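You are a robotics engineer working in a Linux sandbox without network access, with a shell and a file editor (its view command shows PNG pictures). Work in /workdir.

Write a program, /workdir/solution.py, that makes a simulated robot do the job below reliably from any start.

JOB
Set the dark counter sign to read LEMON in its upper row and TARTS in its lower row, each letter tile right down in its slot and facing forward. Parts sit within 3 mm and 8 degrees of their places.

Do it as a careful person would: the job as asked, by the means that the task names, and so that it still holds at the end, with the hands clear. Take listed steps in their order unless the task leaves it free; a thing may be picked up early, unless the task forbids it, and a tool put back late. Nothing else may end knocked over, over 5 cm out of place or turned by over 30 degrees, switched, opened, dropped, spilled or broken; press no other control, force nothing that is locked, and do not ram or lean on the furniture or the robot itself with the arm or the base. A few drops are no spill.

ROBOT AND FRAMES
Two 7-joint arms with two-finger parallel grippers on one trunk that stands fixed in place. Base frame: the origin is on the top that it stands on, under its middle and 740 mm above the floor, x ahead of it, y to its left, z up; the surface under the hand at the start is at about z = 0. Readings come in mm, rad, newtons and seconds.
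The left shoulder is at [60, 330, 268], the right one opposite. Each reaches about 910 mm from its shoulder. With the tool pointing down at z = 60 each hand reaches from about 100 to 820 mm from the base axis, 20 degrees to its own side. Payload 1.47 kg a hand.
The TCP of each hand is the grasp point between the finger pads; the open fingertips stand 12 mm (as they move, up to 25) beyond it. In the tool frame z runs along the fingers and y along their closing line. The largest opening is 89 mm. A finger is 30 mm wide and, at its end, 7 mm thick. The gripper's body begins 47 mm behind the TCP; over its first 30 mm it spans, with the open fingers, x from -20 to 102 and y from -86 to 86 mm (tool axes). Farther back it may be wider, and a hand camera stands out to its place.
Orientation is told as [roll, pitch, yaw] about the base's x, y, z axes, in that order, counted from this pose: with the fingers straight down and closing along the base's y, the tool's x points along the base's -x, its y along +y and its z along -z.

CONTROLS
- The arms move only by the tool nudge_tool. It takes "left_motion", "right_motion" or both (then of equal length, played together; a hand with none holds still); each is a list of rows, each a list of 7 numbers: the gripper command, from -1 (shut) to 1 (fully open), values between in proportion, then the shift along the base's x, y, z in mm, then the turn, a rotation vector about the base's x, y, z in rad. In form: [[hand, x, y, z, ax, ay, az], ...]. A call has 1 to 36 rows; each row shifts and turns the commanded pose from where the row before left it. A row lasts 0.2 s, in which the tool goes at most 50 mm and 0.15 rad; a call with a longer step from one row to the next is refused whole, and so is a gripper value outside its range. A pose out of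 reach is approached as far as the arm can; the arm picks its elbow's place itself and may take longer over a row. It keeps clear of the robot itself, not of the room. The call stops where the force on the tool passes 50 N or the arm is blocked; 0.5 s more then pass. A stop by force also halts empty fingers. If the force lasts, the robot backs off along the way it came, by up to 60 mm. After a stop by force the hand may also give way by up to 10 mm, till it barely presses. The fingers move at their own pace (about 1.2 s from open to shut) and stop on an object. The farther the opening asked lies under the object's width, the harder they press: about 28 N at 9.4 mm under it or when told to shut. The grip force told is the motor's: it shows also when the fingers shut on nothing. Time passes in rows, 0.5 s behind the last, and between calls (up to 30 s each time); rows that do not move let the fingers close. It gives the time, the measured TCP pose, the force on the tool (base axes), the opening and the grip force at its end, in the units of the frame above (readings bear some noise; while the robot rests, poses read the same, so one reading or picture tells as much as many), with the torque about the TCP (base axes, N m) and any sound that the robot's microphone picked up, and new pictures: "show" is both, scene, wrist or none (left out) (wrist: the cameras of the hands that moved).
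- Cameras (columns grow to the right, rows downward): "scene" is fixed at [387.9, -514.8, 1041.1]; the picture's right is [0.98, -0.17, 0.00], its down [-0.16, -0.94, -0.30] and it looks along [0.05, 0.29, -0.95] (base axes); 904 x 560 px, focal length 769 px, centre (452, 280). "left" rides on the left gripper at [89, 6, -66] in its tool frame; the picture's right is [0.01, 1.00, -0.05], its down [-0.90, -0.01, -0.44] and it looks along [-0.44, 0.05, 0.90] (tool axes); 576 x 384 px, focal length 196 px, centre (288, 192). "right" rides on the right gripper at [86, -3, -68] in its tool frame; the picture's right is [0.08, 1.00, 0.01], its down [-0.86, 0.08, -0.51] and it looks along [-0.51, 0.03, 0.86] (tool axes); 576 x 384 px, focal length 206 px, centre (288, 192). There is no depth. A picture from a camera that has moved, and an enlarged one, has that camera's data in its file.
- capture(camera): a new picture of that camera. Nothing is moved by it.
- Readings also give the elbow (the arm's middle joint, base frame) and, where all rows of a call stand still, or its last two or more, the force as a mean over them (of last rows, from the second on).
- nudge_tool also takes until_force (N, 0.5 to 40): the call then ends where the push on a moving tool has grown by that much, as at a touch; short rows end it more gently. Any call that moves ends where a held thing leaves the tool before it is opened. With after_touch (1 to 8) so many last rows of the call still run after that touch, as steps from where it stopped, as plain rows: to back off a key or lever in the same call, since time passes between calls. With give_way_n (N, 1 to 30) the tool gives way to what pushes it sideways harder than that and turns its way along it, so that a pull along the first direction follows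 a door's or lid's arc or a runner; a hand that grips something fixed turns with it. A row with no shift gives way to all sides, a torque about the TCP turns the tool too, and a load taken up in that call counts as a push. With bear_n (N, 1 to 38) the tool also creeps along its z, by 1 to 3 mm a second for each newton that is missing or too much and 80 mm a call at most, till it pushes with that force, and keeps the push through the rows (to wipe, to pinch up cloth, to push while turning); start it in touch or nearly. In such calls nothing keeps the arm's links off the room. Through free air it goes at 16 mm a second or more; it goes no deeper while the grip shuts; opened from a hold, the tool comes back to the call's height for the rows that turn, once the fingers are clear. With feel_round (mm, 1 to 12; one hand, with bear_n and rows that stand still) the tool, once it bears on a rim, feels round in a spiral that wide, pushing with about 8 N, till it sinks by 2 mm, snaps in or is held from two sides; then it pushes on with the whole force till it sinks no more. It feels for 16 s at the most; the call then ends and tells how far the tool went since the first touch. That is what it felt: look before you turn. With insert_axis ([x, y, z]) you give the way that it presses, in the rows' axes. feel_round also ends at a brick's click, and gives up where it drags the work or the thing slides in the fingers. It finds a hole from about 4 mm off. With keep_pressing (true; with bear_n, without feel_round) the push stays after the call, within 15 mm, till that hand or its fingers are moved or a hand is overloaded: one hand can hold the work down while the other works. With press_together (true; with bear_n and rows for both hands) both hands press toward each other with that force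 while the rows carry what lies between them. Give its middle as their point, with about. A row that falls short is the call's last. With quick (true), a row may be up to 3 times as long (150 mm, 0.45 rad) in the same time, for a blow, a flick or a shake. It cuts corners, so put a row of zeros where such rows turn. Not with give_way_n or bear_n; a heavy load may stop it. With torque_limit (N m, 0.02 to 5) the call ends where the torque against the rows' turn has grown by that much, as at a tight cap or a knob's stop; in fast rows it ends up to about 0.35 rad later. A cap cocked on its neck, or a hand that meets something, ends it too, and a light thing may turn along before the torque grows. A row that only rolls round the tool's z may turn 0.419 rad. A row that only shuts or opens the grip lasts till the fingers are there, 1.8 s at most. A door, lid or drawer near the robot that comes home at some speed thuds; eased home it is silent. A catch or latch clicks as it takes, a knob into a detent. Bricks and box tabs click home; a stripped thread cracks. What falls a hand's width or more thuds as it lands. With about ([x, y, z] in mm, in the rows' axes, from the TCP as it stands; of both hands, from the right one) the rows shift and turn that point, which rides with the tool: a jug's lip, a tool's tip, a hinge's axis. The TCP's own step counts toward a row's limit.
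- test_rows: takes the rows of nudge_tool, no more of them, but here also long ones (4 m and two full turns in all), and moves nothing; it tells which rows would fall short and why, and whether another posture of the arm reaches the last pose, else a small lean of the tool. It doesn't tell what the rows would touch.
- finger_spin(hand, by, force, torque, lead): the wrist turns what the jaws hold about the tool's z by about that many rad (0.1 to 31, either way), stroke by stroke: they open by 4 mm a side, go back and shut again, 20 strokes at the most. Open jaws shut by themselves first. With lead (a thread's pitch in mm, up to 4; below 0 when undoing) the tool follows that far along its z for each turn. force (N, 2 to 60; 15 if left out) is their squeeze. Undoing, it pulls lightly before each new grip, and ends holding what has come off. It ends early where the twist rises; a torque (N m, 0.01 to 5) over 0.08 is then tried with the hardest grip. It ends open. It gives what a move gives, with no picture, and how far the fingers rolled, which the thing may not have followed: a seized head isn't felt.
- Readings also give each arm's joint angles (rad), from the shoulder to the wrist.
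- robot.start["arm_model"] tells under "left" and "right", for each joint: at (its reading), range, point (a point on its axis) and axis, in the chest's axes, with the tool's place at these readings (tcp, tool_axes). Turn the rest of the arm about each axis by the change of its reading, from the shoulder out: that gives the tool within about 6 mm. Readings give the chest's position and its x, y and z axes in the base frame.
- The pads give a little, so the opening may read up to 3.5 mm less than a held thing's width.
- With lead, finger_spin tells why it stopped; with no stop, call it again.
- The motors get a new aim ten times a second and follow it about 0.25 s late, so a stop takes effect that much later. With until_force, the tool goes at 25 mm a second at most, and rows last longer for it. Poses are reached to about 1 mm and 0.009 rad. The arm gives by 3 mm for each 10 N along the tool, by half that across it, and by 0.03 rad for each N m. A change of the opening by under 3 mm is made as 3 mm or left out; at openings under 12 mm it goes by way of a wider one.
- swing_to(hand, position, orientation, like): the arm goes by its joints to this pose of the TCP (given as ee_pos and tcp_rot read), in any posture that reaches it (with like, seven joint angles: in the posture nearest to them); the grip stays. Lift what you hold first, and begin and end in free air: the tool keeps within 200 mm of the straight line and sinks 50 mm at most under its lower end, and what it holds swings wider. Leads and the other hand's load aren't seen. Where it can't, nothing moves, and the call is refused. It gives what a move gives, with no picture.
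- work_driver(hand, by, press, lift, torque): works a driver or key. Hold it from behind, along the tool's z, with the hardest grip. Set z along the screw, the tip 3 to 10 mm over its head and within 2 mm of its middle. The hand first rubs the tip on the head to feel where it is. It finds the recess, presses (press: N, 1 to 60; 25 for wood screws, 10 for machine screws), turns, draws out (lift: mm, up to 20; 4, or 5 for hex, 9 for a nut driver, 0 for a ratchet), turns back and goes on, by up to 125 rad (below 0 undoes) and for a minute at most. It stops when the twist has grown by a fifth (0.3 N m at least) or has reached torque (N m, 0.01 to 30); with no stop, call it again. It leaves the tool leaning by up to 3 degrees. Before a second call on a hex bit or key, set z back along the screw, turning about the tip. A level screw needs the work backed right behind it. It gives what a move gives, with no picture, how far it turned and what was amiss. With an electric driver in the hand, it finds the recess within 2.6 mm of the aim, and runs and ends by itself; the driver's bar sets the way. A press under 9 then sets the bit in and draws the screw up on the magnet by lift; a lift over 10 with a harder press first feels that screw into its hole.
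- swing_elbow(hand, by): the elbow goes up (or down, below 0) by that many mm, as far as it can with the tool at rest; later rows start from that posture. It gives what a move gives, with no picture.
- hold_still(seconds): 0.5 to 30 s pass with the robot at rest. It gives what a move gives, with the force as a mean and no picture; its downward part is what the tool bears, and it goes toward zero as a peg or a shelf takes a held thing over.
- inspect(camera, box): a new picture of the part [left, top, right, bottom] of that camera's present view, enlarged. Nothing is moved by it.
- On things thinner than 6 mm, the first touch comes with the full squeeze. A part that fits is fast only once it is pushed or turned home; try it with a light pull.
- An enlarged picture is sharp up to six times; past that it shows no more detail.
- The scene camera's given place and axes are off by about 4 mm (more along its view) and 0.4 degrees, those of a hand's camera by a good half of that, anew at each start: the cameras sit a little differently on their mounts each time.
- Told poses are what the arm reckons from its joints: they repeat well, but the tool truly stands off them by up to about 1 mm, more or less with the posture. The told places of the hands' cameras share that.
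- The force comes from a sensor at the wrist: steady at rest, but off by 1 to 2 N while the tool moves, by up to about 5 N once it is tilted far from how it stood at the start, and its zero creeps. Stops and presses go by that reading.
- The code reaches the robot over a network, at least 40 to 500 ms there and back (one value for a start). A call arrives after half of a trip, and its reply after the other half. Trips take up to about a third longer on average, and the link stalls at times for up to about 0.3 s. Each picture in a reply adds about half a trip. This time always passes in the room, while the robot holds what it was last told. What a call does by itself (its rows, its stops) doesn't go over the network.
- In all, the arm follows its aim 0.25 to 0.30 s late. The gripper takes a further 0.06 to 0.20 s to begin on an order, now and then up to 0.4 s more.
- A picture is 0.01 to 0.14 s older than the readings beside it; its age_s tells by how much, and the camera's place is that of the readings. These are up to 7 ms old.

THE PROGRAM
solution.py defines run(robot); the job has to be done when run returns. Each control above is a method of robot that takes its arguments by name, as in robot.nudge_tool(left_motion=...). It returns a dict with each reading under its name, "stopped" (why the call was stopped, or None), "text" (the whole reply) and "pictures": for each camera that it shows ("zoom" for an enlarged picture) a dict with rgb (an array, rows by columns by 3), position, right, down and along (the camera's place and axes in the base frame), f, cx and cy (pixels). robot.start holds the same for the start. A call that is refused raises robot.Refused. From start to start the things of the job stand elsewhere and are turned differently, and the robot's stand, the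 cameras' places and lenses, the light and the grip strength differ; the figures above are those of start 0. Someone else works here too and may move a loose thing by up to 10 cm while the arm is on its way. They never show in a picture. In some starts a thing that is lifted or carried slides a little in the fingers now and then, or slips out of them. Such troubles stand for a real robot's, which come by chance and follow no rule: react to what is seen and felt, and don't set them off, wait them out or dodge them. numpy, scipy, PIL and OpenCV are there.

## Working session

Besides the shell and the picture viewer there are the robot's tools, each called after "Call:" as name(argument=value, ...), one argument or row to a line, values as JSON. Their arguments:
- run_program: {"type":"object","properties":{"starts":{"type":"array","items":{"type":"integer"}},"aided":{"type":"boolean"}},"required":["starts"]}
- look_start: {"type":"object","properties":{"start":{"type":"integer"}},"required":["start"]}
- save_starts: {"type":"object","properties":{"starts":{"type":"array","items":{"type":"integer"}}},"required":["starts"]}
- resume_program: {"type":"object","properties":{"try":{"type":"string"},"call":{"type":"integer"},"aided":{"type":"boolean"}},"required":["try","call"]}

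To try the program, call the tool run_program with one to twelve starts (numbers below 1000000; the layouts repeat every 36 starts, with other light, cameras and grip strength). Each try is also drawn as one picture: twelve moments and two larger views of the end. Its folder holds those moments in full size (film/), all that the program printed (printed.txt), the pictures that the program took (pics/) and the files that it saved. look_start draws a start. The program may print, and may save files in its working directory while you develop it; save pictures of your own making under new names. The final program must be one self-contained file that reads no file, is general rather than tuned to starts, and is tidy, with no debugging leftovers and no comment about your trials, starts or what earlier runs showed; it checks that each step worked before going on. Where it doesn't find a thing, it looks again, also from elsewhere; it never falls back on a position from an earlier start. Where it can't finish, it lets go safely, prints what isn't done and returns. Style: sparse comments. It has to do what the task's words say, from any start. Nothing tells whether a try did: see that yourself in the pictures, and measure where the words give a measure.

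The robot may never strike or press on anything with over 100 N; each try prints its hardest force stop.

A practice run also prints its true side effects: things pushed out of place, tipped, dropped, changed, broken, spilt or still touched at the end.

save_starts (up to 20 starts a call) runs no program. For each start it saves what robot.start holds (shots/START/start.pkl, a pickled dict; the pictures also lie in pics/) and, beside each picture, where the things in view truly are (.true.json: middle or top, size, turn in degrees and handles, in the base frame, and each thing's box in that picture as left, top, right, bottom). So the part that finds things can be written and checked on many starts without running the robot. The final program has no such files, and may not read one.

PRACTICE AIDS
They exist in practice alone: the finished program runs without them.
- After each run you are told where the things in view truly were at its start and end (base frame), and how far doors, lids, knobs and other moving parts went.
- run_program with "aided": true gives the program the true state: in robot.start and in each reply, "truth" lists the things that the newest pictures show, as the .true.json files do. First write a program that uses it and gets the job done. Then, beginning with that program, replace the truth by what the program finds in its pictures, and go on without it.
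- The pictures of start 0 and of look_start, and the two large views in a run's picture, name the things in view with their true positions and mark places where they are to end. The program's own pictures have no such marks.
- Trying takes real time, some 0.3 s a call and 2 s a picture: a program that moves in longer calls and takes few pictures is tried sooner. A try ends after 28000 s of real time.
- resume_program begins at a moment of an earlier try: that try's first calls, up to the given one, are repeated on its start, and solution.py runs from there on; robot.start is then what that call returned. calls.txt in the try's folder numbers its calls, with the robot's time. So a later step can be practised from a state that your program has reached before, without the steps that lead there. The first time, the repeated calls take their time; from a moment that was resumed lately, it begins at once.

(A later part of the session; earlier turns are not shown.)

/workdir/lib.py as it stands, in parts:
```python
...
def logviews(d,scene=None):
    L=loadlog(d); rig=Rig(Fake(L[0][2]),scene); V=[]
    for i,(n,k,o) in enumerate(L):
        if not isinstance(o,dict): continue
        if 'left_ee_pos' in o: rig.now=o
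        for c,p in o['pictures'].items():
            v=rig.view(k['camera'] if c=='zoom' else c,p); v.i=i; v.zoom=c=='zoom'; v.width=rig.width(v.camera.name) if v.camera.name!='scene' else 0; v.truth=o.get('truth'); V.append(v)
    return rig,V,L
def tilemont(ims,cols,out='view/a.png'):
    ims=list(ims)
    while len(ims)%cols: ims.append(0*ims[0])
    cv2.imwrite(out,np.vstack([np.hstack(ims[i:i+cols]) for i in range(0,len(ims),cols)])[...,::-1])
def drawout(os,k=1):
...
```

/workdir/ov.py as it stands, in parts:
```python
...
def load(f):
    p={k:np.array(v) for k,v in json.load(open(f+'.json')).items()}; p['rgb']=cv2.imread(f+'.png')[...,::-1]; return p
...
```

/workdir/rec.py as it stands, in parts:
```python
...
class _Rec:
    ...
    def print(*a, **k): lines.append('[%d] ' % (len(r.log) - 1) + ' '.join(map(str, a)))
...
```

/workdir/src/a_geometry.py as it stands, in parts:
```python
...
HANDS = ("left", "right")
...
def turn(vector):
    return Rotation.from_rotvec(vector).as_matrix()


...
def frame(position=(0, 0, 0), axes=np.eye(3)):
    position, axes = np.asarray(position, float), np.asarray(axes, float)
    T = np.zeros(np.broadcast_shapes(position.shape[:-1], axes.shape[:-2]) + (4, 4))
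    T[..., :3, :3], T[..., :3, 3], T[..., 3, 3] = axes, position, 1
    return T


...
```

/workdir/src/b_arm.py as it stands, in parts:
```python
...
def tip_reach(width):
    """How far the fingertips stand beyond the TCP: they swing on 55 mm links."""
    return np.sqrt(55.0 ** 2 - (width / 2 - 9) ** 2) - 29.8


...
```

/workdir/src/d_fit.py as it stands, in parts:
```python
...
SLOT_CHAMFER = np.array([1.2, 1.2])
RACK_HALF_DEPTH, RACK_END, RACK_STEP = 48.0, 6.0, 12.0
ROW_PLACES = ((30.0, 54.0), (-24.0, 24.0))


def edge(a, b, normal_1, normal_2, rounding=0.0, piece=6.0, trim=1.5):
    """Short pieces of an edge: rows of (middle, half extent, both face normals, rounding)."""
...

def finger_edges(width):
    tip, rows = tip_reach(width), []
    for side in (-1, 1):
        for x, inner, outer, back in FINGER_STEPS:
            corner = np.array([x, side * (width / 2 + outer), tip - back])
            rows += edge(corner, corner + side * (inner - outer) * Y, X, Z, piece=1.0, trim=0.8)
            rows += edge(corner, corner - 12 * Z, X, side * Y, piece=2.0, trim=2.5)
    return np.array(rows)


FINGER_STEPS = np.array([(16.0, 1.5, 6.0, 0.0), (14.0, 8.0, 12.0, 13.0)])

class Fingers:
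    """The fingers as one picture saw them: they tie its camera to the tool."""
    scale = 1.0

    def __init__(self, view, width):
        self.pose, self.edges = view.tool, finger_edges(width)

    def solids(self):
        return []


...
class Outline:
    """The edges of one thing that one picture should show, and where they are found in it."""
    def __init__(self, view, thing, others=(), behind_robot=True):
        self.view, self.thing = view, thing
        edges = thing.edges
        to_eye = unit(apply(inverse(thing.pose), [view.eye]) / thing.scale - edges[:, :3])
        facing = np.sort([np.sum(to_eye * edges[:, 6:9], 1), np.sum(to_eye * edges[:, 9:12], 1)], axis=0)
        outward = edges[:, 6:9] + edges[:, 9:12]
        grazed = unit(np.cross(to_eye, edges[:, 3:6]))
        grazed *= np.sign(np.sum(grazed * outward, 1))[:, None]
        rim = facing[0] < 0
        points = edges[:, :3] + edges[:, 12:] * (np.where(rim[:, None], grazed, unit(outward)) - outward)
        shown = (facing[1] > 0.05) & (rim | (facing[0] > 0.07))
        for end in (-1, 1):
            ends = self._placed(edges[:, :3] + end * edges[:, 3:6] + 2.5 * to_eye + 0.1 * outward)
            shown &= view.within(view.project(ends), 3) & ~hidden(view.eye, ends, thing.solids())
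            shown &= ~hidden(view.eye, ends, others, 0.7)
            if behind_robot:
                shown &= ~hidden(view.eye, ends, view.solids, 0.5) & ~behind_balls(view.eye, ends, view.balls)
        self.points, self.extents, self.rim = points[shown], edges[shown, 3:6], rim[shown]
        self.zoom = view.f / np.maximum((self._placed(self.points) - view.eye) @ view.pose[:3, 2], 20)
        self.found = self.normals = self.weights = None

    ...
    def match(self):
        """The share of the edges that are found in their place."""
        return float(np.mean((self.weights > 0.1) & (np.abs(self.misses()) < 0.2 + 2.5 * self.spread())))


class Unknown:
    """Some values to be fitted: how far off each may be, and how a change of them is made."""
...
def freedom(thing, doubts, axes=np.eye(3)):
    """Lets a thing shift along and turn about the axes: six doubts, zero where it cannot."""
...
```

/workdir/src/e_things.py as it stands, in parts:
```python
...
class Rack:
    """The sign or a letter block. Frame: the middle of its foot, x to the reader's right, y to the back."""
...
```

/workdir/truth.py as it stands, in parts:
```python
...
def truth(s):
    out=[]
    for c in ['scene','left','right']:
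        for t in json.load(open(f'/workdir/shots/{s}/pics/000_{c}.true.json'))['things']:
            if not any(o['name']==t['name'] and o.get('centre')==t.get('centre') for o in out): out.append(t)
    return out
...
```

```bash
cd /workdir && cat src/f_rig.py; cat rec.py lib.py truth.py
```

```text
# ---------------------------------------------------------------- moving the arms

TRAVEL_FLOOR = 120.0
JOINT_SWEEP = np.array([600.0, 650, 500, 550, 300, 280, 120])
NO_BALLS = np.zeros((0, 4))


def other(hand):
    return HANDS[1 - HANDS.index(hand)]


def joint_distance(a, b):
    return norm((a - b) * JOINT_SWEEP)


def joint_line(a, b):
    return np.linspace(a, b, 2 + int(joint_distance(a, b) / 18))


def along_path(path):
    return np.vstack([joint_line(a, b) for a, b in zip(path, path[1:])])


def ball_gaps(a, a_radii, b, b_radii):
    """Least gap between two batches of balls."""
    squares = np.sum(a * a, -1)[..., None] + np.sum(b * b, -1)[..., None, :] - 2 * a @ np.swapaxes(b, -1, -2)
    return (np.sqrt(np.maximum(squares, 0)) - a_radii[:, None] - b_radii).min((-1, -2))


class Rig:
    """The robot with its readings, its cameras and collision-free motion."""

    def __init__(self, robot, scene):
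        self.robot, self.scene, self.now = robot, scene, robot.start
        self.random = np.random.default_rng(0)
        self.arms = {h: Arm(robot.start["arm_model"][h], robot.start["chest position"]) for h in HANDS}
        self.aim = {h: self.tool(h) for h in HANDS}
        self.grip = {h: FULL_OPEN for h in HANDS}
        self.load = {h: NO_BALLS for h in HANDS}
        self.cameras = {name: Camera(name, p, self.aim.get(name)) for name, p in robot.start["pictures"].items()}
        self.palm = {h: palm_balls(self.cameras[h].mount[:3, 3]) for h in HANDS}
        self.trunk = trunk_solids()

    def joints(self, hand):
        return np.array(self.now[f"{hand}_joint angles"], float)

    def tool(self, hand):
        axes = Rotation.from_euler("xyz", self.now[f"{hand}_tcp_rot"]).as_matrix() @ TOOL_DOWN
        return frame(self.now[f"{hand}_ee_pos"], axes)

    def width(self, hand):
        return float(np.clip(self.now[f"{hand}_width"], 0, FULL_OPEN))

    def body(self):
        return self.trunk + self.arms["left"].base + self.arms["right"].base

    def rough_balls(self, hand, q=None):
        on_tool = np.vstack([self.palm[hand], rough_finger_balls(self.width(hand)), self.load[hand]])
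        return self.arms[hand].balls(self.joints(hand) if q is None else q, on_tool)

    def view(self, name, picture):
        solids, balls = self.body(), []
        for hand in HANDS:
            solids = solids + hand_solids(self.tool(hand), self.width(hand))
            centres, radii = self.arms[hand].balls(self.joints(hand), NO_BALLS if hand == name else self.palm[hand])
            balls.append(np.c_[centres[0], radii])
        return View(self.cameras[name], picture, solids, np.vstack(balls))

    def photo(self, name):
        return self.view(name, self.robot.capture(camera=name)["pictures"][name])

    def close_up(self, hand, points):
        """An enlarged picture of the part of the hand camera's view that holds the points."""
        camera = self.cameras[hand]
        local = apply(inverse(self.tool(hand) @ camera.mount @ camera.correction()), points)
        pixels = np.clip(camera.centre + camera.f * local[:, :2] / np.maximum(local[:, 2:], 1), 0, camera.size)
        half = camera.size / 2 * np.clip(np.max((np.ptp(pixels, axis=0) + 4) / camera.size), 1 / 6, 1)
        middle = np.clip((pixels.min(0) + pixels.max(0)) / 2, half, camera.size - half)
        part = [int(round(v)) for v in (*(middle - half), *(middle + half))]
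        return self.view(hand, self.robot.inspect(camera=hand, box=part)["pictures"]["zoom"])

    def _robot_room(self, hand, centres, radii, margin):
        """Room left to the wall, the trunk, both arms' bases and the arm's own upper links."""
        link = np.r_[LINK_BALLS[:, 0], np.full(len(radii) - len(LINK_BALLS), 7)]
        wall = self.scene.counter.from_wall(centres) - radii - np.where(link <= 2, 8, 22)
        moving, outer, inner = link >= 3, link >= 5, link <= 2
        body = distance_to(self.body(), centres[:, moving]) - radii[moving]
        shoulder = norm(centres[:, moving] - self.arms[other(hand)].shoulder) - 60 - radii[moving]
        own = ball_gaps(centres[:, outer], radii[outer], centres[:, inner], radii[inner])
        hand_balls, forearm = link == 7, (link == 3) | (link == 4)
        folded = ball_gaps(centres[:, hand_balls], radii[hand_balls], centres[:, forearm], radii[forearm])
        return np.minimum(wall[:, 2:].min(1), np.min([body.min(1), shoulder.min(1), own, folded], 0) - margin)

    def travel_room(self, hand, q):
        """Room to spare, in mm, for passing through these postures above all the low things."""
        centres, radii = self.rough_balls(hand, q)
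        floor = centres[..., 2] - radii - TRAVEL_FLOOR
        things = distance_to(self.scene.tall_solids(), centres[:, 8:]) - radii[8:] - 18
        return np.min([floor.min(1), things.min(1), self._robot_room(hand, centres, radii, 16)], 0)

    def work_room(self, hand, q, solids):
        """Room to spare for the links and the palm during slow work near the things."""
        centres, radii = self.arms[hand].balls(q, self.palm[hand])
        gaps = np.minimum(distance_to(solids, centres[:, 8:]), centres[:, 8:, 2] - self.scene.level) - radii[8:]
        return np.minimum(gaps.min(1) - 5, self._robot_room(hand, centres, radii, 6))

    def arm_gap(self, hand, q, other_q=None):
        return ball_gaps(*self.rough_balls(hand, q), *self.rough_balls(other(hand), other_q)) - 35

    def plan_path(self, hand, goal, room):
        start = self.joints(hand)
        ends = np.array([start, goal])
        lacks = np.minimum(room(ends), 0) - 2

        def free(a, b):
            q = joint_line(a, b)
            eased = np.min([lack * ramp(joint_distance(q, end), 200, 60) for end, lack in zip(ends, lacks)], 0)
            return np.all(room(q) >= eased)

        if free(start, goal):
            return [start, goal]
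        arm = self.arms[hand]
        trees = [[[start]], [[goal]]]
        for attempt in range(700):
            grown = attempt % 2
            if attempt < 6:
                raised = shifted(arm.pose(ends[grown]), Z * 60 * (1 + attempt // 2))
                wish = arm.follow(raised, ends[grown])[0][0]
            else:
                spread = min(0.25 + attempt / 200, 1.2)
                wish = start + self.random.random(7) * (goal - start) + self.random.normal(0, spread, 7)
            wish = np.clip(wish, arm.limits[:, 0] + 0.1, arm.limits[:, 1] - 0.1)
            branch = min(trees[grown], key=lambda b: joint_distance(b[-1], wish))
            node = branch[-1] + (wish - branch[-1]) * min(1, 350 / max(joint_distance(branch[-1], wish), 1))
            if not free(branch[-1], node):
                continue
            trees[grown].append(branch + [node])
            for facing in sorted(trees[1 - grown], key=lambda b: joint_distance(b[-1], node))[:2]:
                if free(node, facing[-1]):
                    path = trees[grown][-1] + facing[::-1]
                    return self._shortened(path[::-1] if grown else path, free)
        return None

    @staticmethod
    def _shortened(path, free):
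        short, at = [path[0]], 0
        while at < len(path) - 1:
            at = next(k for k in range(len(path) - 1, at, -1) if k == at + 1 or free(path[at], path[k]))
            short.append(path[at])
        return short

    def _swing(self, hand, a, b):
        """Goes from a to b by the joints, in parts that stay near the straight line."""
        arm = self.arms[hand]
        track = arm.pose(np.linspace(a, b, 9))[:, :3, 3]
        if norm(track - np.linspace(track[0], track[-1], 9)).max() > 130 or track[:, 2].min() < track[[0, -1], 2].min() - 25:
            self._swing(hand, a, (a + b) / 2)
            self._swing(hand, (a + b) / 2, b)
            return
        T = arm.pose(b)
        angles = Rotation.from_matrix(T[:3, :3] @ TOOL_DOWN).as_euler("xyz")
        try:
            self.now = self.robot.swing_to(hand=hand, position=T[:3, 3].tolist(), orientation=angles.tolist(),
                                           like=b.tolist())
        except self.robot.Refused as refusal:
            raise Trouble(f"a swing was refused: {refusal}") from None
        self.aim[hand] = self.tool(hand) if self.now["stopped"] else T
        if self.now["stopped"]:
            raise Trouble(f"a swing was {self.now['stopped']}")
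        if np.abs(self.joints(hand) - b).max() > 0.35:
            raise Trouble("the arm took another posture")

    def _run_path(self, hand, path):
        for a, b in zip(path, path[1:]):
            if joint_distance(a, b) > 3:
                self._swing(hand, a, b)

    def go(self, hand, goal, then=()):
        """Travels to a posture; the other arm first makes way for that and for the postures to follow."""
        then = np.vstack([goal, *then])
        idle = other(hand)
        path = self.plan_path(hand, goal, lambda q: self.travel_room(hand, q))
        if path is None:
            raise Trouble("no free way for the arm")
        if self.arm_gap(hand, np.vstack([along_path(path)[1:], then])).min() < 0:
            if not self.make_way(idle, np.vstack([along_path(path)[1::2], then])):
                if self.arm_gap(hand, then).min() < 0 and not self.make_way(idle, then):
                    raise Trouble("the other arm cannot make way")
                path = self._path_past_arm(hand, goal)
                if path is None:
                    raise Trouble("no free way past the other arm")
        self._run_path(hand, path)

    def _path_past_arm(self, hand, goal):
        return self.plan_path(hand, goal, lambda q: np.minimum(self.travel_room(hand, q), self.arm_gap(hand, q)))

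    def make_way(self, hand, needed):
        """Parks this arm clear of the other arm's needed postures."""
        arm, now = self.arms[hand], self.joints(hand)
        shapes = ((-0.45, 2.1), (-0.1, 1.75), (-0.75, 2.15), (-0.2, 1.2))
        rests = np.array([(heading, pitch, 0, elbow, 0, np.pi - pitch - elbow, 0)
                          for heading in np.arange(-2.8, 2.81, 0.2) for pitch, elbow in shapes])
        rests[:, 6] = np.clip(now[6], -2.5, 2.5)
        rests = rests[self.travel_room(hand, rests) > 0]
        centres, radii = self.rough_balls(other(hand), needed)
        gaps = np.array([ball_gaps(*self.rough_balls(hand, q), centres, radii).min() for q in rests])
        outward = arm.pose(rests)[:, 1, 3] * np.sign(arm.shoulder[1])
        cost = 0.3 * joint_distance(rests, now) - 2 * np.minimum(gaps, 200) - 0.5 * outward
        for k in [k for k in np.argsort(cost) if gaps[k] > 35][:4]:
            path = self._path_past_arm(hand, rests[k])
            if path is not None:
                self._run_path(hand, path)
                return True
        return False

    def rows(self, hand, poses, step):
        rows, at = [], self.aim[hand]
        for T in poses:
            shift, spin = T[:3, 3] - at[:3, 3], turn_of(T[:3, :3] @ at[:3, :3].T)
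            count = 1 + int(max(norm(shift) / step, norm(spin) / min(0.12, step / 60)))
            rows += [[float(v) for v in (2 * self.grip[hand] / FULL_OPEN - 1, *shift / count, *spin / count)]] * count
            at = T
        return rows

    def in_reach(self, hand, poses):
        reply = self.robot.test_rows(**{f"{hand}_motion": self.rows(hand, poses, 25)[:36]})
        return "fall short" not in reply["text"]

    def line(self, hand, *poses, step=16.0, **options):
        """Moves straight through the poses; gives the reason if it was stopped."""
        rows = self.rows(hand, poses, step)
        for first in range(0, len(rows), 36):
            self.now = self.robot.nudge_tool(**{f"{hand}_motion": rows[first:first + 36]}, **options)
            if self.now["stopped"]:
                self.aim[hand] = self.tool(hand)
                return self.now["stopped"]
        self.aim[hand] = poses[-1]
        if norm(self.tool(hand)[:3, 3] - poses[-1][:3, 3]) > 6:
            self.aim[hand] = self.tool(hand)
            return "the arm fell short"
        return None

    def set_grip(self, hand, width):
        self.grip[hand] = float(np.clip(width, 0, FULL_OPEN))
        self.line(hand, self.aim[hand])

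    def stations(self, hand, tools):
        """Free postures for the tool poses: (pose index, joints, cost of getting there)."""
        index, q = self.arms[hand].postures(tools, (0.0, self.random.uniform(-0.7, 0.7)))
        if len(q):
            free = (self.travel_room(hand, q) > 3) & (self.arms[hand].slack(q) > 0.12)
            index, q = index[free], q[free]
        if not len(q):
            return index, q, np.zeros(0)
        travel = np.abs(q - self.joints(hand))
        return index, q, travel.max(1) + 0.3 * travel.sum(1) + 3.0 * (self.arm_gap(hand, q) < 0)

    def tools_at(self, hand, eyes, lean):
        """Tool poses that put the camera at the eyes, pointing down within lean and turned at random."""
        count = len(eyes)
        tilt = np.c_[self.random.uniform(-lean, lean, (count, 2)), np.zeros(count)]
        axes = turn(tilt) @ turn(np.outer(self.random.uniform(-np.pi, np.pi, count), Z)) @ TOOL_DOWN
        return frame(eyes - axes @ self.cameras[hand].mount[:3, 3], axes)

    def in_sight(self, hand, tools, points):
        """For each tool pose and point, whether it is in the picture and not behind the fingers."""
        camera = self.cameras[hand]
        local = apply(inverse(tools @ camera.mount), points)
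        pixels = camera.f * local[..., :2] / np.maximum(local[..., 2:], 1)
        fingers = hand_solids(frame(), self.width(hand))
        return (np.all(np.abs(pixels) < camera.size / 2 - 8, -1)
                & ~hidden(camera.mount[:3, 3], apply(inverse(tools), points), fingers, 5))

    def look_from(self, hands, eyes, merit, points, lean=0.4):
        """Takes a hand's camera to one of the better eyes, with the points in its picture; gives that hand."""
        order = np.argsort(-merit)
        order = order[merit[order] > 0]
        for part in (order[:40], order[40:160], order[160:600]):
            options = []
            for hand in hands if len(part) else ():
                pick = self.random.choice(part, 900)
                tools = self.tools_at(hand, eyes[pick], lean)
                good = np.flatnonzero(self.in_sight(hand, tools, points).all(1))[:150]
                if len(good):
                    index, q, cost = self.stations(hand, tools[good])
                    options += zip(merit[pick[good[index]]] / merit.max() - 0.06 * cost, [hand] * len(q), q)
            for _, hand, q in sorted(options, key=lambda o: -o[0])[:3]:
                try:
                    self.go(hand, q)
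                    return hand
                except Trouble as trouble:
                    print(f"Trying another viewpoint: {trouble}")
        return None


# ---- development recorder
_run = run
class _Rec:
    def __init__(s, robot):
        s._r = robot; s.log = []; s.start = robot.start; s.Refused = robot.Refused; s._add('start', {}, robot.start)
    def _add(s, name, k, o):
        if isinstance(o, dict):
            o = dict(o); o['pictures'] = {c: {**p, 'rgb': cv2.imencode('.png', np.asarray(p['rgb']))[1]} for c, p in o.get('pictures', {}).items()}
        s.log.append((name, k, o))
    def __getattr__(s, name):
        def f(**k):
            try: o = getattr(s._r, name)(**k)
            except s._r.Refused as e:
                s._add(name, k, str(e)); raise
            s._add(name, k, o); return o
        return f
def run(robot):
    import pickle, time, traceback, builtins
    global print
    r = _Rec(robot); t = time.time(); lines = []
    def print(*a, **k): lines.append('[%d] ' % (len(r.log) - 1) + ' '.join(map(str, a)))
    try: _run(r)
    except Exception: print(traceback.format_exc())
    pickle.dump(r.log, open('log.pkl', 'wb'))
    print('calls', len(r.log), 'pics', sum(len(o['pictures']) for _, _, o in r.log if isinstance(o, dict)), 'real %.0f' % (time.time() - t), 'cpu %.0f' % time.process_time())
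    open('out.txt', 'w').write('\n'.join(lines) + '\n'); builtins.print('\n'.join(lines)[-500:])
import glob
for _f in sorted(glob.glob('/workdir/src/*.py')): exec(compile(open(_f).read(),_f,'exec'))
np.set_printoptions(precision=2,suppress=True,linewidth=170)
from truth import *
def loadlog(d):
    L=pickle.load(open(d+'/log.pkl','rb'))
    for _,_,o in L:
        if isinstance(o,dict):
            for p in o['pictures'].values(): p['rgb']=cv2.imdecode(p['rgb'],1)
    return L
class Refused(Exception): pass
class Fake:
    Refused=Refused
    def __init__(s,st): s.start=st
def logviews(d,scene=None):
    L=loadlog(d); rig=Rig(Fake(L[0][2]),scene); V=[]
    for i,(n,k,o) in enumerate(L):
        if not isinstance(o,dict): continue
        if 'left_ee_pos' in o: rig.now=o
        for c,p in o['pictures'].items():
            v=rig.view(k['camera'] if c=='zoom' else c,p); v.i=i; v.zoom=c=='zoom'; v.width=rig.width(v.camera.name) if v.camera.name!='scene' else 0; v.truth=o.get('truth'); V.append(v)
    return rig,V,L
def tilemont(ims,cols,out='view/a.png'):
    ims=list(ims)
    while len(ims)%cols: ims.append(0*ims[0])
    cv2.imwrite(out,np.vstack([np.hstack(ims[i:i+cols]) for i in range(0,len(ims),cols)])[...,::-1])
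def drawout(os,k=1):
    im=cv2.resize(os[0].view.rgb,None,fx=k,fy=k,interpolation=cv2.INTER_CUBIC)
    P=lambda p:tuple(np.rint(((p+.5)*k-.5)*16).astype(int))
    for o in os:
        a=o.view.project(o._placed(o.points-o.extents*.6)); b=o.view.project(o._placed(o.points+o.extents*.6))
        good=(o.weights>.1)&(abs(o.misses())<.2+2.5*o.spread()) if o.found is not None else np.ones(len(a),bool)
        for p,q,g in zip(a,b,good): cv2.line(im,P(p),P(q),(0,80,255) if g else (255,0,0),1,cv2.LINE_AA,4)
    return im
import json, glob, pickle, numpy as np
def truth(s):
    out=[]
    for c in ['scene','left','right']:
        for t in json.load(open(f'/workdir/shots/{s}/pics/000_{c}.true.json'))['things']:
            if not any(o['name']==t['name'] and o.get('centre')==t.get('centre') for o in out): out.append(t)
    return out
def start(s): return pickle.load(open(f'/workdir/shots/{s}/start.pkl','rb'))
```

```bash
cd /workdir && cat exp/collect.py t_geo.py; ls runs; ls runs/006_start21
```

```text
class Scene0:
    level=-4.; counter=None; clutter=[]
    def tall_solids(s): return s.clutter+s.counter.neighbours()
def run(robot):
    scene=Scene0(); rig=Rig(robot,scene); T=[]
    def note(o):
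        for t in o.get('truth',[]):
            if not any(u['name']==t['name'] and norm(np.subtract(u['centre'],t['centre']))<5 for u in T): T.append(t)
    views=[rig.view(n,p) for n,p in robot.start['pictures'].items()]
    for v in views: v.camera.learn_colours([v])
    scene.counter=Counter(views)
    for h in HANDS:
        rig.set_grip(h,14)
        q=rig.joints(h)
        for k in range(3):
            q2=q.copy(); q2[6]-=np.sign(q[6])*1.57*(k+1)
            if abs(q2[6])>2.95: continue
            try: rig._swing(h,rig.joints(h),q2)
            except Trouble as e: print(e)
            views.append(rig.photo(h))
    for c in rig.cameras.values(): c.learn_colours([v for v in views if v.camera is c])
    scene.counter=Counter(views)
    scene.clutter=[box(frame(),(-900,-1500,0),(1500,1500,195))]
    cells=grid(np.arange(-60,900,40),np.arange(-900,900,40),[20])
    cells=cells[(scene.counter.inset(cells)>40)&(norm(cells)<860)&(distance_to(rig.body(),cells)>15)]
    def quality(eyes,seen):
        d=eyes[:,None]-cells; u=unit(d)
        ways=unit(np.array([(0,0,1),(.7,0,1),(-.7,0,1),(0,.7,1),(0,-.7,1.)]))
        return ramp(u@ways.T,.75,.95)*(seen*np.minimum(1,450/norm(d))**2)[...,None]
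    have=np.zeros((len(cells),5))
    def add(v):
        np.maximum(have,quality(v.eye[None],sample(v.clear.astype('f4'),v.project(cells))[None]>.9)[0],out=have)
    for v in views:
        if v.camera.name!='scene': add(v)
    for k in range(10):
        opts=[]
        for h in HANDS:
            eyes=cells[rig.random.integers(len(cells),size=200)]+np.outer(rig.random.uniform(300,380,200),Z)
            tools=rig.tools_at(h,eyes,.35); i,q,cost=rig.stations(h,tools)
            if not len(i): continue
            seen=rig.in_sight(h,tools[i],cells)&~hidden(eyes[i,None],cells,rig.body())
            gain=(np.exp(-have.sum(1))-np.exp(-np.maximum(have,quality(eyes[i],seen)).sum(2))).sum(1)
            opts+=zip(gain/(1+.1*cost),[h]*len(q),q)
        g,h,q=max(opts,key=lambda o:o[0])
        try: rig.go(h,q)
        except Trouble as e: print(e); continue
        v=rig.photo(h); views.append(v); add(v); print(h,round(g,1),np.percentile(have.sum(1),[0,5,50]).round(1))
    for _,_,o in robot.log:
        if isinstance(o,dict): note(o)
    def fr(t): return frame(t['centre'],turn(Z*np.radians(t['yaw'])))
    def sol(t): return (fr(t),np.array(t['size'])/2,0)
    def look(hands,S,az,el,dist):
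        c=S[0][:3,3]; d=unit(rig.random.normal(size=(1500,3))); d[:,2]=abs(d[:,2]); r=rig.random.uniform(dist,dist+120,1500)
        eyes=c+d*r[:,None]; want=np.array([np.cos(az)*np.sin(el),np.sin(az)*np.sin(el),np.cos(el)])
        merit=np.exp(8*(d@want-1))*(eyes[:,2]>300)*~hidden(eyes,c,rig.body())
        h=rig.look_from(hands,eyes,merit,corners(S))
        if h: rig.close_up(h,corners((S[0],S[1]+10,0)))
        else: print('no view')
    sign=[t for t in T if t['name']=='counter sign'][0]
    for h in HANDS:
        for az in range(4): look([h],sol(sign),az*1.57,.5,300)
        for w in(89,50,14):
            rig.set_grip(h,w); rig.close_up(h,apply(rig.tool(h),grid((-20,20),(-w/2-15,w/2+15),(-15,30))))
    for t in T:
        if t['name'] in('letter p tile','letter c tile'):
            for s in(-1,1): look(HANDS,(fr(t)@frame((22,-10,-10)),np.array([95,45,35]),0),np.radians(t['yaw'])+s*1.57,.45,280)
        elif 'tile' in t['name'] and t['foot_top_z'][0]<sign['foot_top_z'][0]+3:
            for s in(-1,1): look(HANDS,(fr(t),np.array([25,25,25]),0),np.radians(t['yaw'])+s*1.2,.5,300)
exec(open('lib.py').read())
import sys
ims=[];keep=[]
for d in sys.argv[1:]:
    rig,V,L=logviews(d); s=int(d.split('start')[1])%36
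    t=[t for t in truth(s) if t['name']=='counter sign'][0]
    sign=Rack(frame((*t['centre'][:2],t['foot_top_z'][0]),turn(Z*np.radians(t['yaw']))),t['size'][0]/242,5)
    Zm=[v for v in V if v.zoom]; sv=Zm[0:4]+Zm[7:11]; fv=Zm[4:7]+Zm[11:14]
    def cam(c):
        def ch(v): c.error=c.error+v
        return Unknown([2.5]*3+[.005]*3,ch)
    def sc(v): sign.scale+=v[0]
    def wob(v):
        def ch(x): v.told=shifted(v.told,x)
        return Unknown([.4]*3,ch)
    U=[freedom(sign,(10,10,5,0,0,.2)),Unknown([.03],sc)]+[cam(rig.cameras[h]) for h in HANDS]+[wob(v) for v in sv]
    os_=fit(lambda:[Outline(v,sign) for v in sv],U,(5,4,3,2,1.2,.8,.8))
    print(d,'d',U[0].total,'scale',sign.scale*242,t['size'],[round(o.match(),2) for o in os_])
    for h in HANDS: print(' ',h,rig.cameras[h].error*[1,1,1,57,57,57])
    print(' wob',np.std([u.total for u in U[4:]]))
    keep.append((rig,sign,sv,fv,Zm[14:],os_))
    ims+=[drawout([os_[0]],1.5),drawout([os_[5]],1.5)]
tilemont(ims[:4],2)
# residual table by edge kind
import collections
R=collections.defaultdict(list)
for rig,sign,sv,fv,_,_ in keep:
    for v in sv:
        o=Outline(v,sign); o.search(1.5); m=o.misses(); P=o.points.copy(); G=[]
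        for ax in np.eye(3):
            o.points=P+ax*.1; G.append((o.misses()-m)*10)
        o.points=P; G=np.array(G).T
        for p,e,mm,g,w in zip(P,o.extents,m,G,o.weights):
            k=np.argmax(abs(e)); p=p.copy(); p[k]=0
            if abs(p[0])<115: p[0]=(p[0]+23)%46-23
            if w>.3: R[(k,*p.round(1))].append([*g,mm])
for k in sorted(R):
    a=np.array(R[k]); w=np.ones(len(a))
    for _ in range(10):
        x=-np.linalg.solve((a[:,:3].T*w)@a[:,:3]+.02*np.eye(3),(a[:,:3].T*w)@a[:,3]); r=a[:,:3]@x+a[:,3]; w=1/(1+(r/.2)**2)
    print(int(k[0]),np.array(k[1:]),len(a),x,'mad %.2f'%np.median(abs(r)),end=' | ')
003_start2
003_start4
005_start33
006_start21
006_start25
006_start9
007_start1
007_start37
calls.txt
film
film.png
log.pkl
out.txt
pics
printed.txt
solution.py
```

```bash
cd /workdir && cat > t_show.py <<'E'
exec(open('lib.py').read())
import sys
rig,V,L=logviews(sys.argv[1]); Zm=[v for v in V if v.zoom]
idx=list(map(int,sys.argv[3:]))
tilemont([Zm[i].rgb for i in idx],int(sys.argv[2]))
print(len(Zm),[round(Zm[i].f) for i in idx])
E
python t_show.py runs/006_start21 3 4 5 6 14 15 16 17 18 19 20 21 22; python - <<'E'
import json
d=json.load(open('/workdir/shots/21/pics/000_scene.true.json'))
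print({k:v for k,v in d.items() if k!='things'})
for t in d['things']: print(t)
E
```

```text
26 [383, 564, 650, 1066, 1066, 956, 799, 764, 843, 1056, 914, 388]
{'time_s': 0.0}
{'name': 'counter sign', 'centre': [389.0, 112.0, 21.0], 'size': [233.0, 93.0, 52.0], 'yaw': 26.0, 'tilt': 0, 'foot_top_z': [-5.0, 47.0], 'box': [421, 196, 526, 281]}
{'name': 'letter t tile', 'centre': [30.0, -108.0, 22.0], 'size': [35.0, 14.0, 54.0], 'yaw': 39.0, 'tilt': 0, 'foot_top_z': [-5.0, 49.0], 'box': [597, 124, 616, 145]}
{'name': 'letter a tile', 'centre': [206.0, -93.0, 63.0], 'size': [35.0, 14.0, 54.0], 'yaw': -148.0, 'tilt': 0, 'foot_top_z': [36.0, 90.0], 'box': [532, 129, 548, 149]}
{'name': 'letter r tile', 'centre': [281.0, -45.0, 63.0], 'size': [35.0, 14.0, 54.0], 'yaw': 33.0, 'tilt': 0, 'foot_top_z': [36.0, 90.0], 'box': [503, 151, 520, 171]}
{'name': 'letter t tile', 'centre': [96.0, 58.0, 22.0], 'size': [35.0, 14.0, 54.0], 'yaw': -151.0, 'tilt': 0, 'foot_top_z': [-5.0, 49.0], 'box': [582, 192, 602, 210]}
{'name': 'letter s tile', 'centre': [202.0, 63.0, 12.0], 'size': [35.0, 14.0, 54.0], 'yaw': -48.0, 'tilt': 90, 'foot_top_z': [-5.0, 30.0], 'box': [536, 200, 559, 221]}
{'name': 'letter l tile', 'centre': [693.0, 375.0, 22.0], 'size': [35.0, 14.0, 54.0], 'yaw': -147.0, 'tilt': 0, 'foot_top_z': [-5.0, 49.0], 'box': [342, 356, 361, 371]}
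{'name': 'letter e tile', 'centre': [630.0, 143.0, 34.0], 'size': [35.0, 14.0, 54.0], 'yaw': -149.0, 'tilt': 0, 'foot_top_z': [7.0, 61.0], 'box': [361, 249, 379, 267]}
{'name': 'letter m tile', 'centre': [706.0, 189.0, 34.0], 'size': [35.0, 14.0, 54.0], 'yaw': 31.0, 'tilt': 0, 'foot_top_z': [7.0, 61.0], 'box': [329, 273, 348, 290]}
{'name': 'letter o tile', 'centre': [771.0, 167.0, 63.0], 'size': [35.0, 14.0, 54.0], 'yaw': -147.0, 'tilt': 0, 'foot_top_z': [36.0, 90.0], 'box': [295, 264, 316, 281]}
{'name': 'letter n tile', 'centre': [695.0, 121.0, 63.0], 'size': [35.0, 14.0, 54.0], 'yaw': -149.0, 'tilt': 0, 'foot_top_z': [36.0, 90.0], 'box': [329, 240, 348, 258]}
{'name': 'sign card', 'centre': [418.0, -159.0, 96.0], 'size': [325.0, 160.0, 203.0], 'yaw': -166.0, 'tilt': 0, 'foot_top_z': [-5.0, 198.0], 'box': [369, 54, 519, 187]}
{'name': 'letter p tile', 'centre': [244.0, -69.0, 63.0], 'size': [35.0, 14.0, 54.0], 'yaw': -147.0, 'tilt': 0, 'foot_top_z': [36.0, 90.0], 'box': [518, 140, 534, 160]}
{'name': 'letter u tile', 'centre': [169.0, -117.0, 63.0], 'size': [35.0, 14.0, 54.0], 'yaw': -147.0, 'tilt': 0, 'foot_top_z': [36.0, 90.0], 'box': [547, 118, 563, 139]}
{'name': 'letter block', 'centre': [210.0, -58.0, 21.0], 'size': [189.0, 93.0, 52.0], 'yaw': -147.0, 'tilt': 0, 'foot_top_z': [-5.0, 47.0], 'box': [494, 127, 577, 203]}
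{'name': 'letter h tile', 'centre': [657.0, 98.0, 63.0], 'size': [35.0, 14.0, 54.0], 'yaw': -149.0, 'tilt': 0, 'foot_top_z': [36.0, 90.0], 'box': [345, 228, 364, 246]}
```

View /workdir/view/a.png

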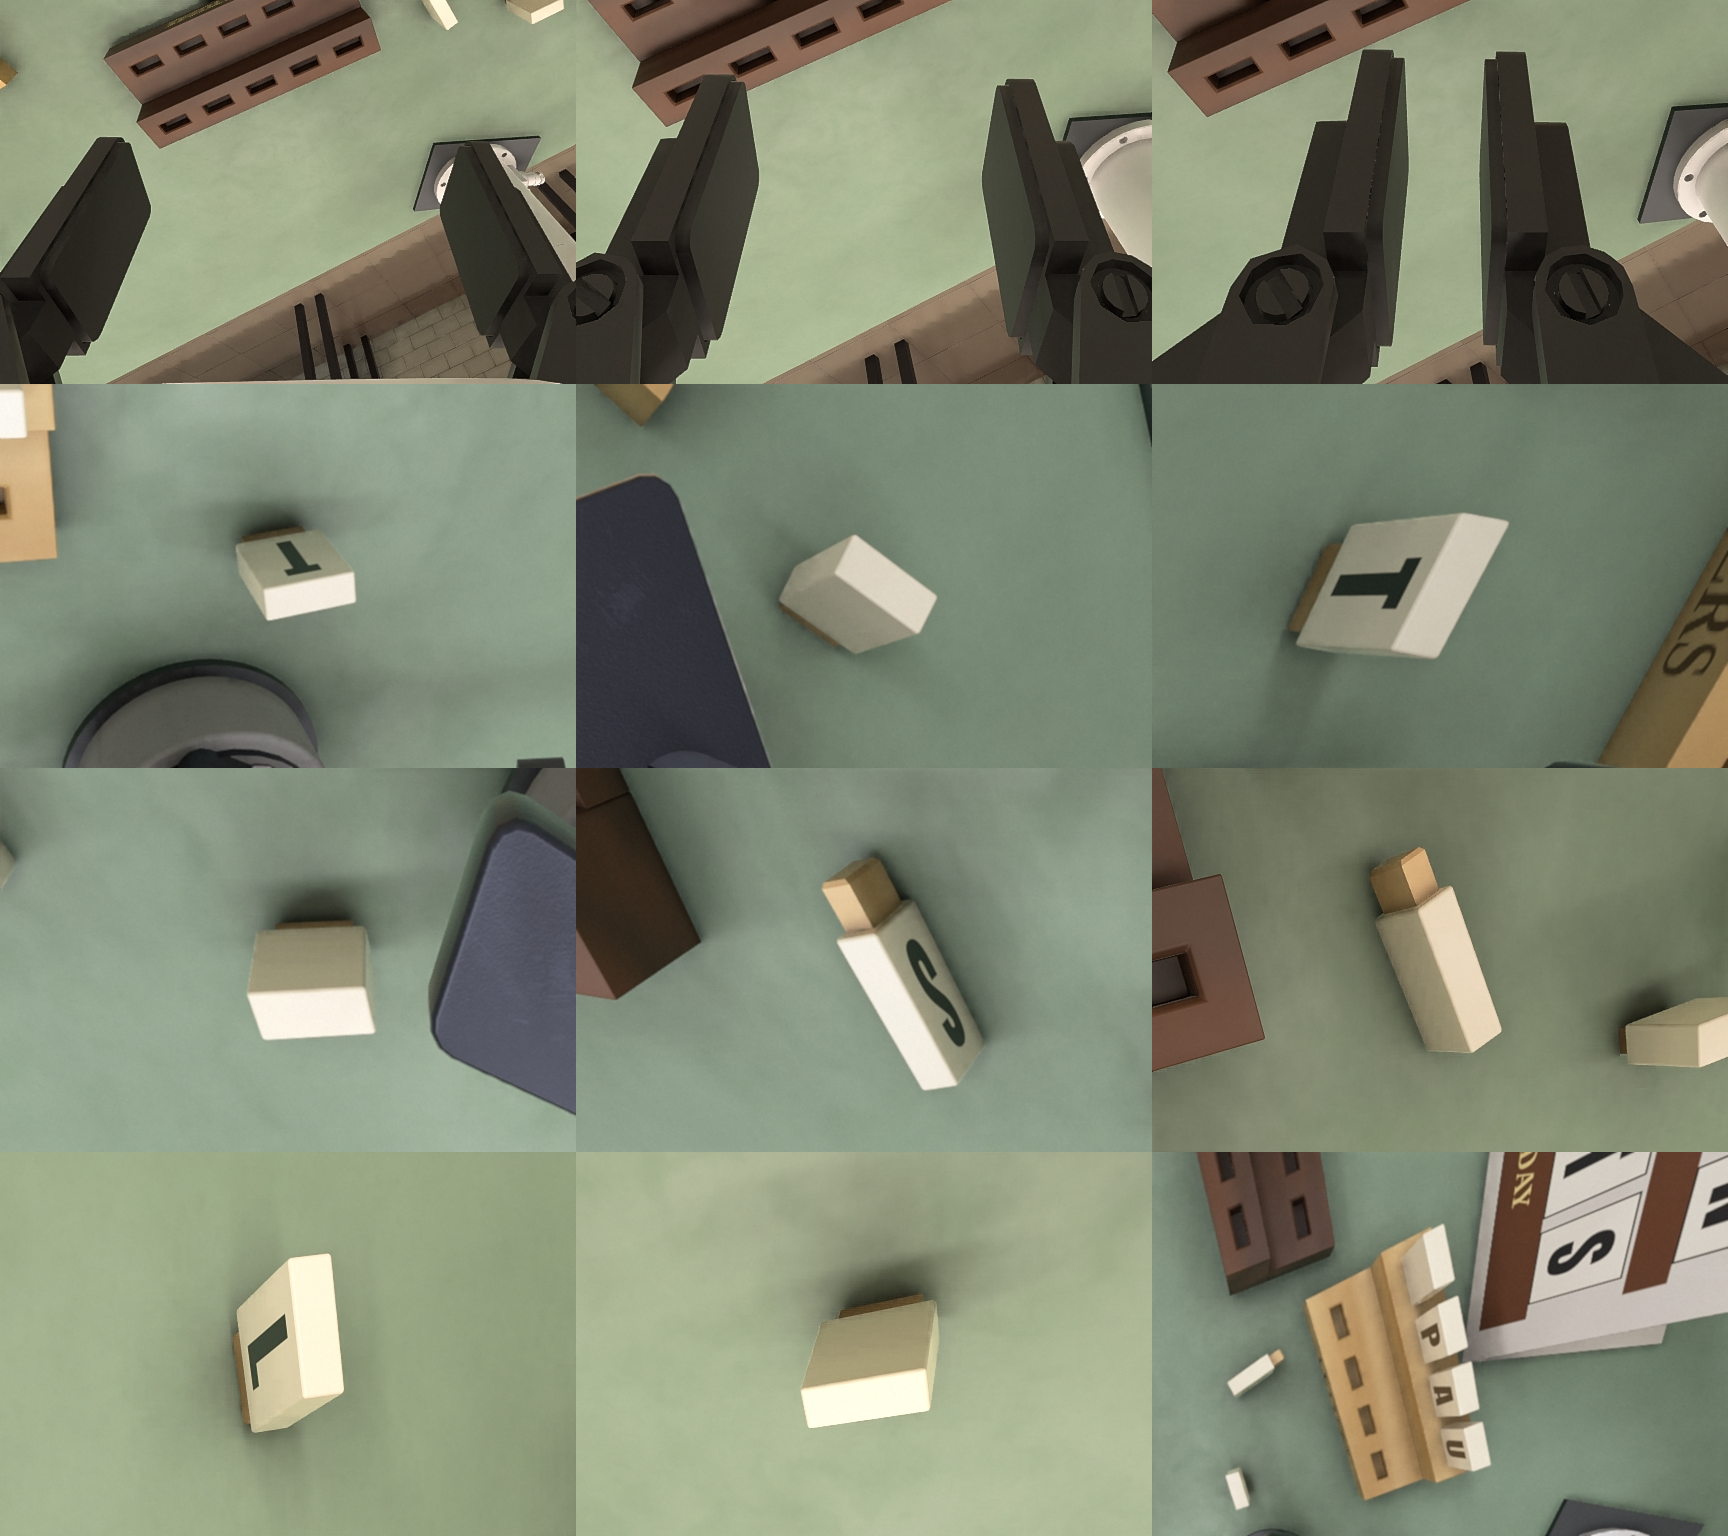

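View /workdir/start0/pics/000_scene.png

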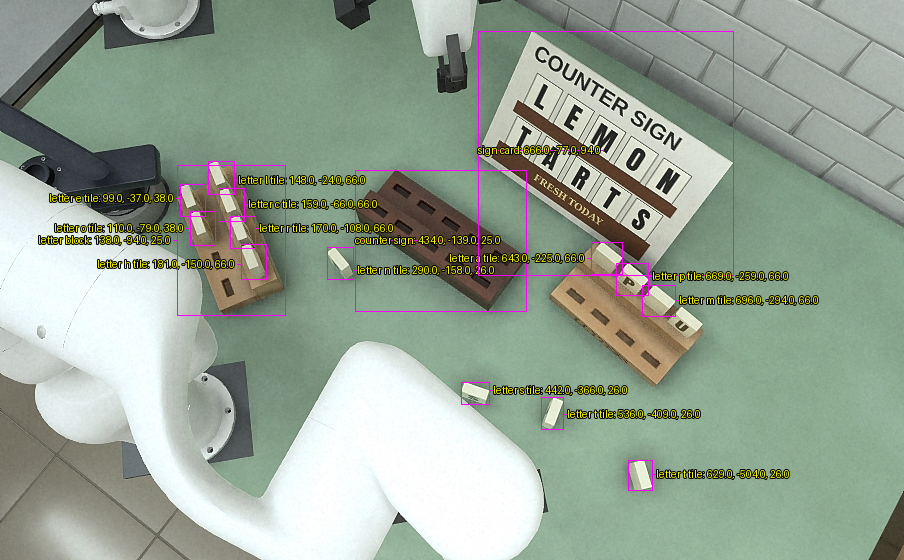

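```bash
cd /workdir && python - <<'E'
import re
s=open('src/d_fit.py').read()
a=s.index('def finger_edges'); b=s.index('class Fingers')
s=s[:a]+'''def finger_edges(width):
    rows = []
    for side, (x, inner, outer, back, length) in itertools.product((-1, 1), FINGER_STEPS):
        corner = np.array([x, side * (width / 2 + outer), tip_reach(width) - back])
        rows += edge(corner, corner + side * (inner - outer) * Y, X, Z, piece=0.8, trim=0.7)
        rows += edge(corner, corner - length * Z, X, side * Y, piece=2.5, trim=1.5)
    return np.array(rows)


'''+s[b:]
s=s.replace('''RACK_HALF_DEPTH, RACK_END, RACK_STEP = 48.0, 6.0, 12.0
ROW_PLACES = ((30.0, 54.0), (-24.0, 24.0))
''','''RACK_HALF_DEPTH, RACK_END, RACK_STEP = 48.0, 6.0, 11.0
ROW_PLACES = ((29.5, 54.0), (-24.7, 24.0))
FINGER_STEPS = np.array([(16.0, 2.5, 7.0, 0.0, 12.0), (14.0, 8.5, 12.5, 13.0, 20.0)])
''')
s=s.replace("self.points, self.extents, self.rim = points[shown], edges[shown, 3:6], rim[shown]","self.shown, self.points, self.extents, self.rim = shown, points[shown], edges[shown, 3:6], rim[shown]")
open('src/d_fit.py','w').write(s)
E
cat > t_fing.py <<'E'
exec(open('lib.py').read())
ims=[]
for d in sorted(glob.glob('runs/006*')):
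    rig,V,L=logviews(d)
    Zm=[v for v in V if v.zoom]; fv=Zm[4:7]+Zm[11:14]
    for v in fv[2::3]:
        o=Outline(v,Fingers(v,v.width),behind_robot=False); ims.append(drawout([o],1)); print(v.width)
tilemont(ims,3)
E
python t_fing.py
```

```text
13.9
13.9
13.6
14.0
13.9
13.9
```

View /workdir/view/a.png

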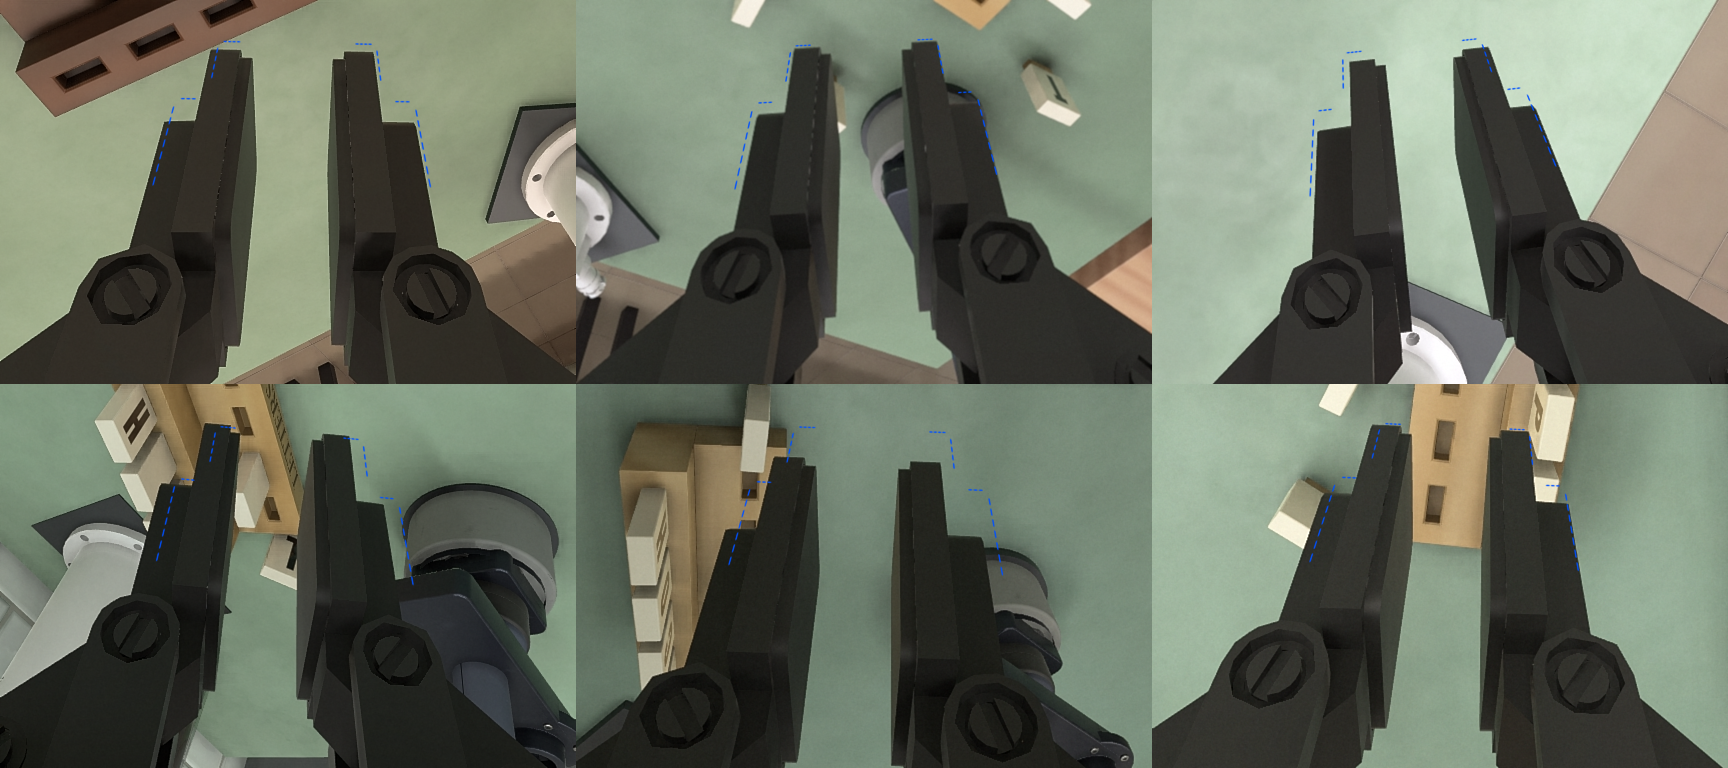

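```bash
cd /workdir && cat > t_shape.py <<'E'
exec(open('lib.py').read())
import sys
FINGER_STEPS[:]=[(15.5,2.5,7,0,12),(11.5,8.5,12.5,13,20)]
def cam(c):
    def ch(v): c.error=c.error+v
    return Unknown([2.5,2.5,4]+[.005]*3,ch)
def wob(v):
    def ch(x): v.told=frame(v.told[:3,3]+x[:3],turn(x[3:])@v.told[:3,:3])
    return Unknown([.4]*3+[.0005]*3,ch)
D=[];ims=[]
for d in sorted(glob.glob('runs/006*')):
    rig,V,L=logviews(d); s=int(d.split('start')[1])%36
    t=[t for t in truth(s) if t['name']=='counter sign'][0]
    sign=Rack(frame((*t['centre'][:2],t['foot_top_z'][0]),turn(Z*np.radians(t['yaw']))),t['size'][0]/242,5)
    Zm=[v for v in V if v.zoom]; sv=Zm[0:4]+Zm[7:11]; fv=Zm[4:7]+Zm[11:14]
    def sc(v,sign=sign): sign.scale+=v[0]
    U=[freedom(sign,(10,10,5,0,0,.2)),Unknown([.03],sc)]+[cam(rig.cameras[h]) for h in HANDS]+[wob(v) for v in sv]
    os_=fit(lambda:[Outline(v,sign) for v in sv],U,(5,4,3,2,1.2,.8,.8))
    print(d,'d',U[0].total,'scale',sign.scale*242,t['size'],[round(o.match(),2) for o in os_])
    for h in HANDS: print(' ',h,rig.cameras[h].error*[1,1,1,57,57,57])
    print(' wob',np.std([u.total for u in U[4:]],0)*[1,1,1,57,57,57])
    for v in fv[2::3]: ims.append(drawout([Outline(v,Fingers(v,v.width),behind_robot=False)],1))
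    D.append((rig,sign,sv,fv,Zm[14:],U,t))
tilemont(ims,3)
E
python t_shape.py
```

```text
runs/006_start21 d [ 0.62 -0.65 -1.35  0.01] scale 232.9616591917471 [233.0, 93.0, 52.0] [1.0, 0.99, 0.97, 0.99, 0.92, 0.98, 0.98, 0.98]
  left [ 0.71  2.27  4.23  0.35 -0.09  0.02]
  right [ 0.17 -0.59 -4.26 -0.18 -0.    0.25]
 wob [0.19 0.14 0.46 0.01 0.01 0.02]
runs/006_start25 d [ 0.4   0.29 -0.84  0.  ] scale 225.49712741496913 [226.0, 90.0, 50.0] [1.0, 0.91, 0.97, 0.98, 1.0, 0.99, 0.98, 1.0]
  left [-2.37  1.96  0.72  0.44 -0.09 -0.16]
  right [ 1.09  3.12 -2.4   0.27  0.17 -0.12]
 wob [0.2  0.12 0.4  0.01 0.01 0.03]
runs/006_start9 d [-0.49 -0.42  0.47  0.  ] scale 229.98894485069675 [230.0, 91.0, 51.0] [0.95, 0.95, 1.0, 1.0, 0.98, 0.97, 1.0, 1.0]
  left [ 2.65 -4.97  4.6  -0.27 -0.06 -0.04]
  right [ 0.93  5.04  4.52  0.62 -0.19 -0.15]
 wob [0.16 0.09 0.23 0.01 0.02 0.02]
```

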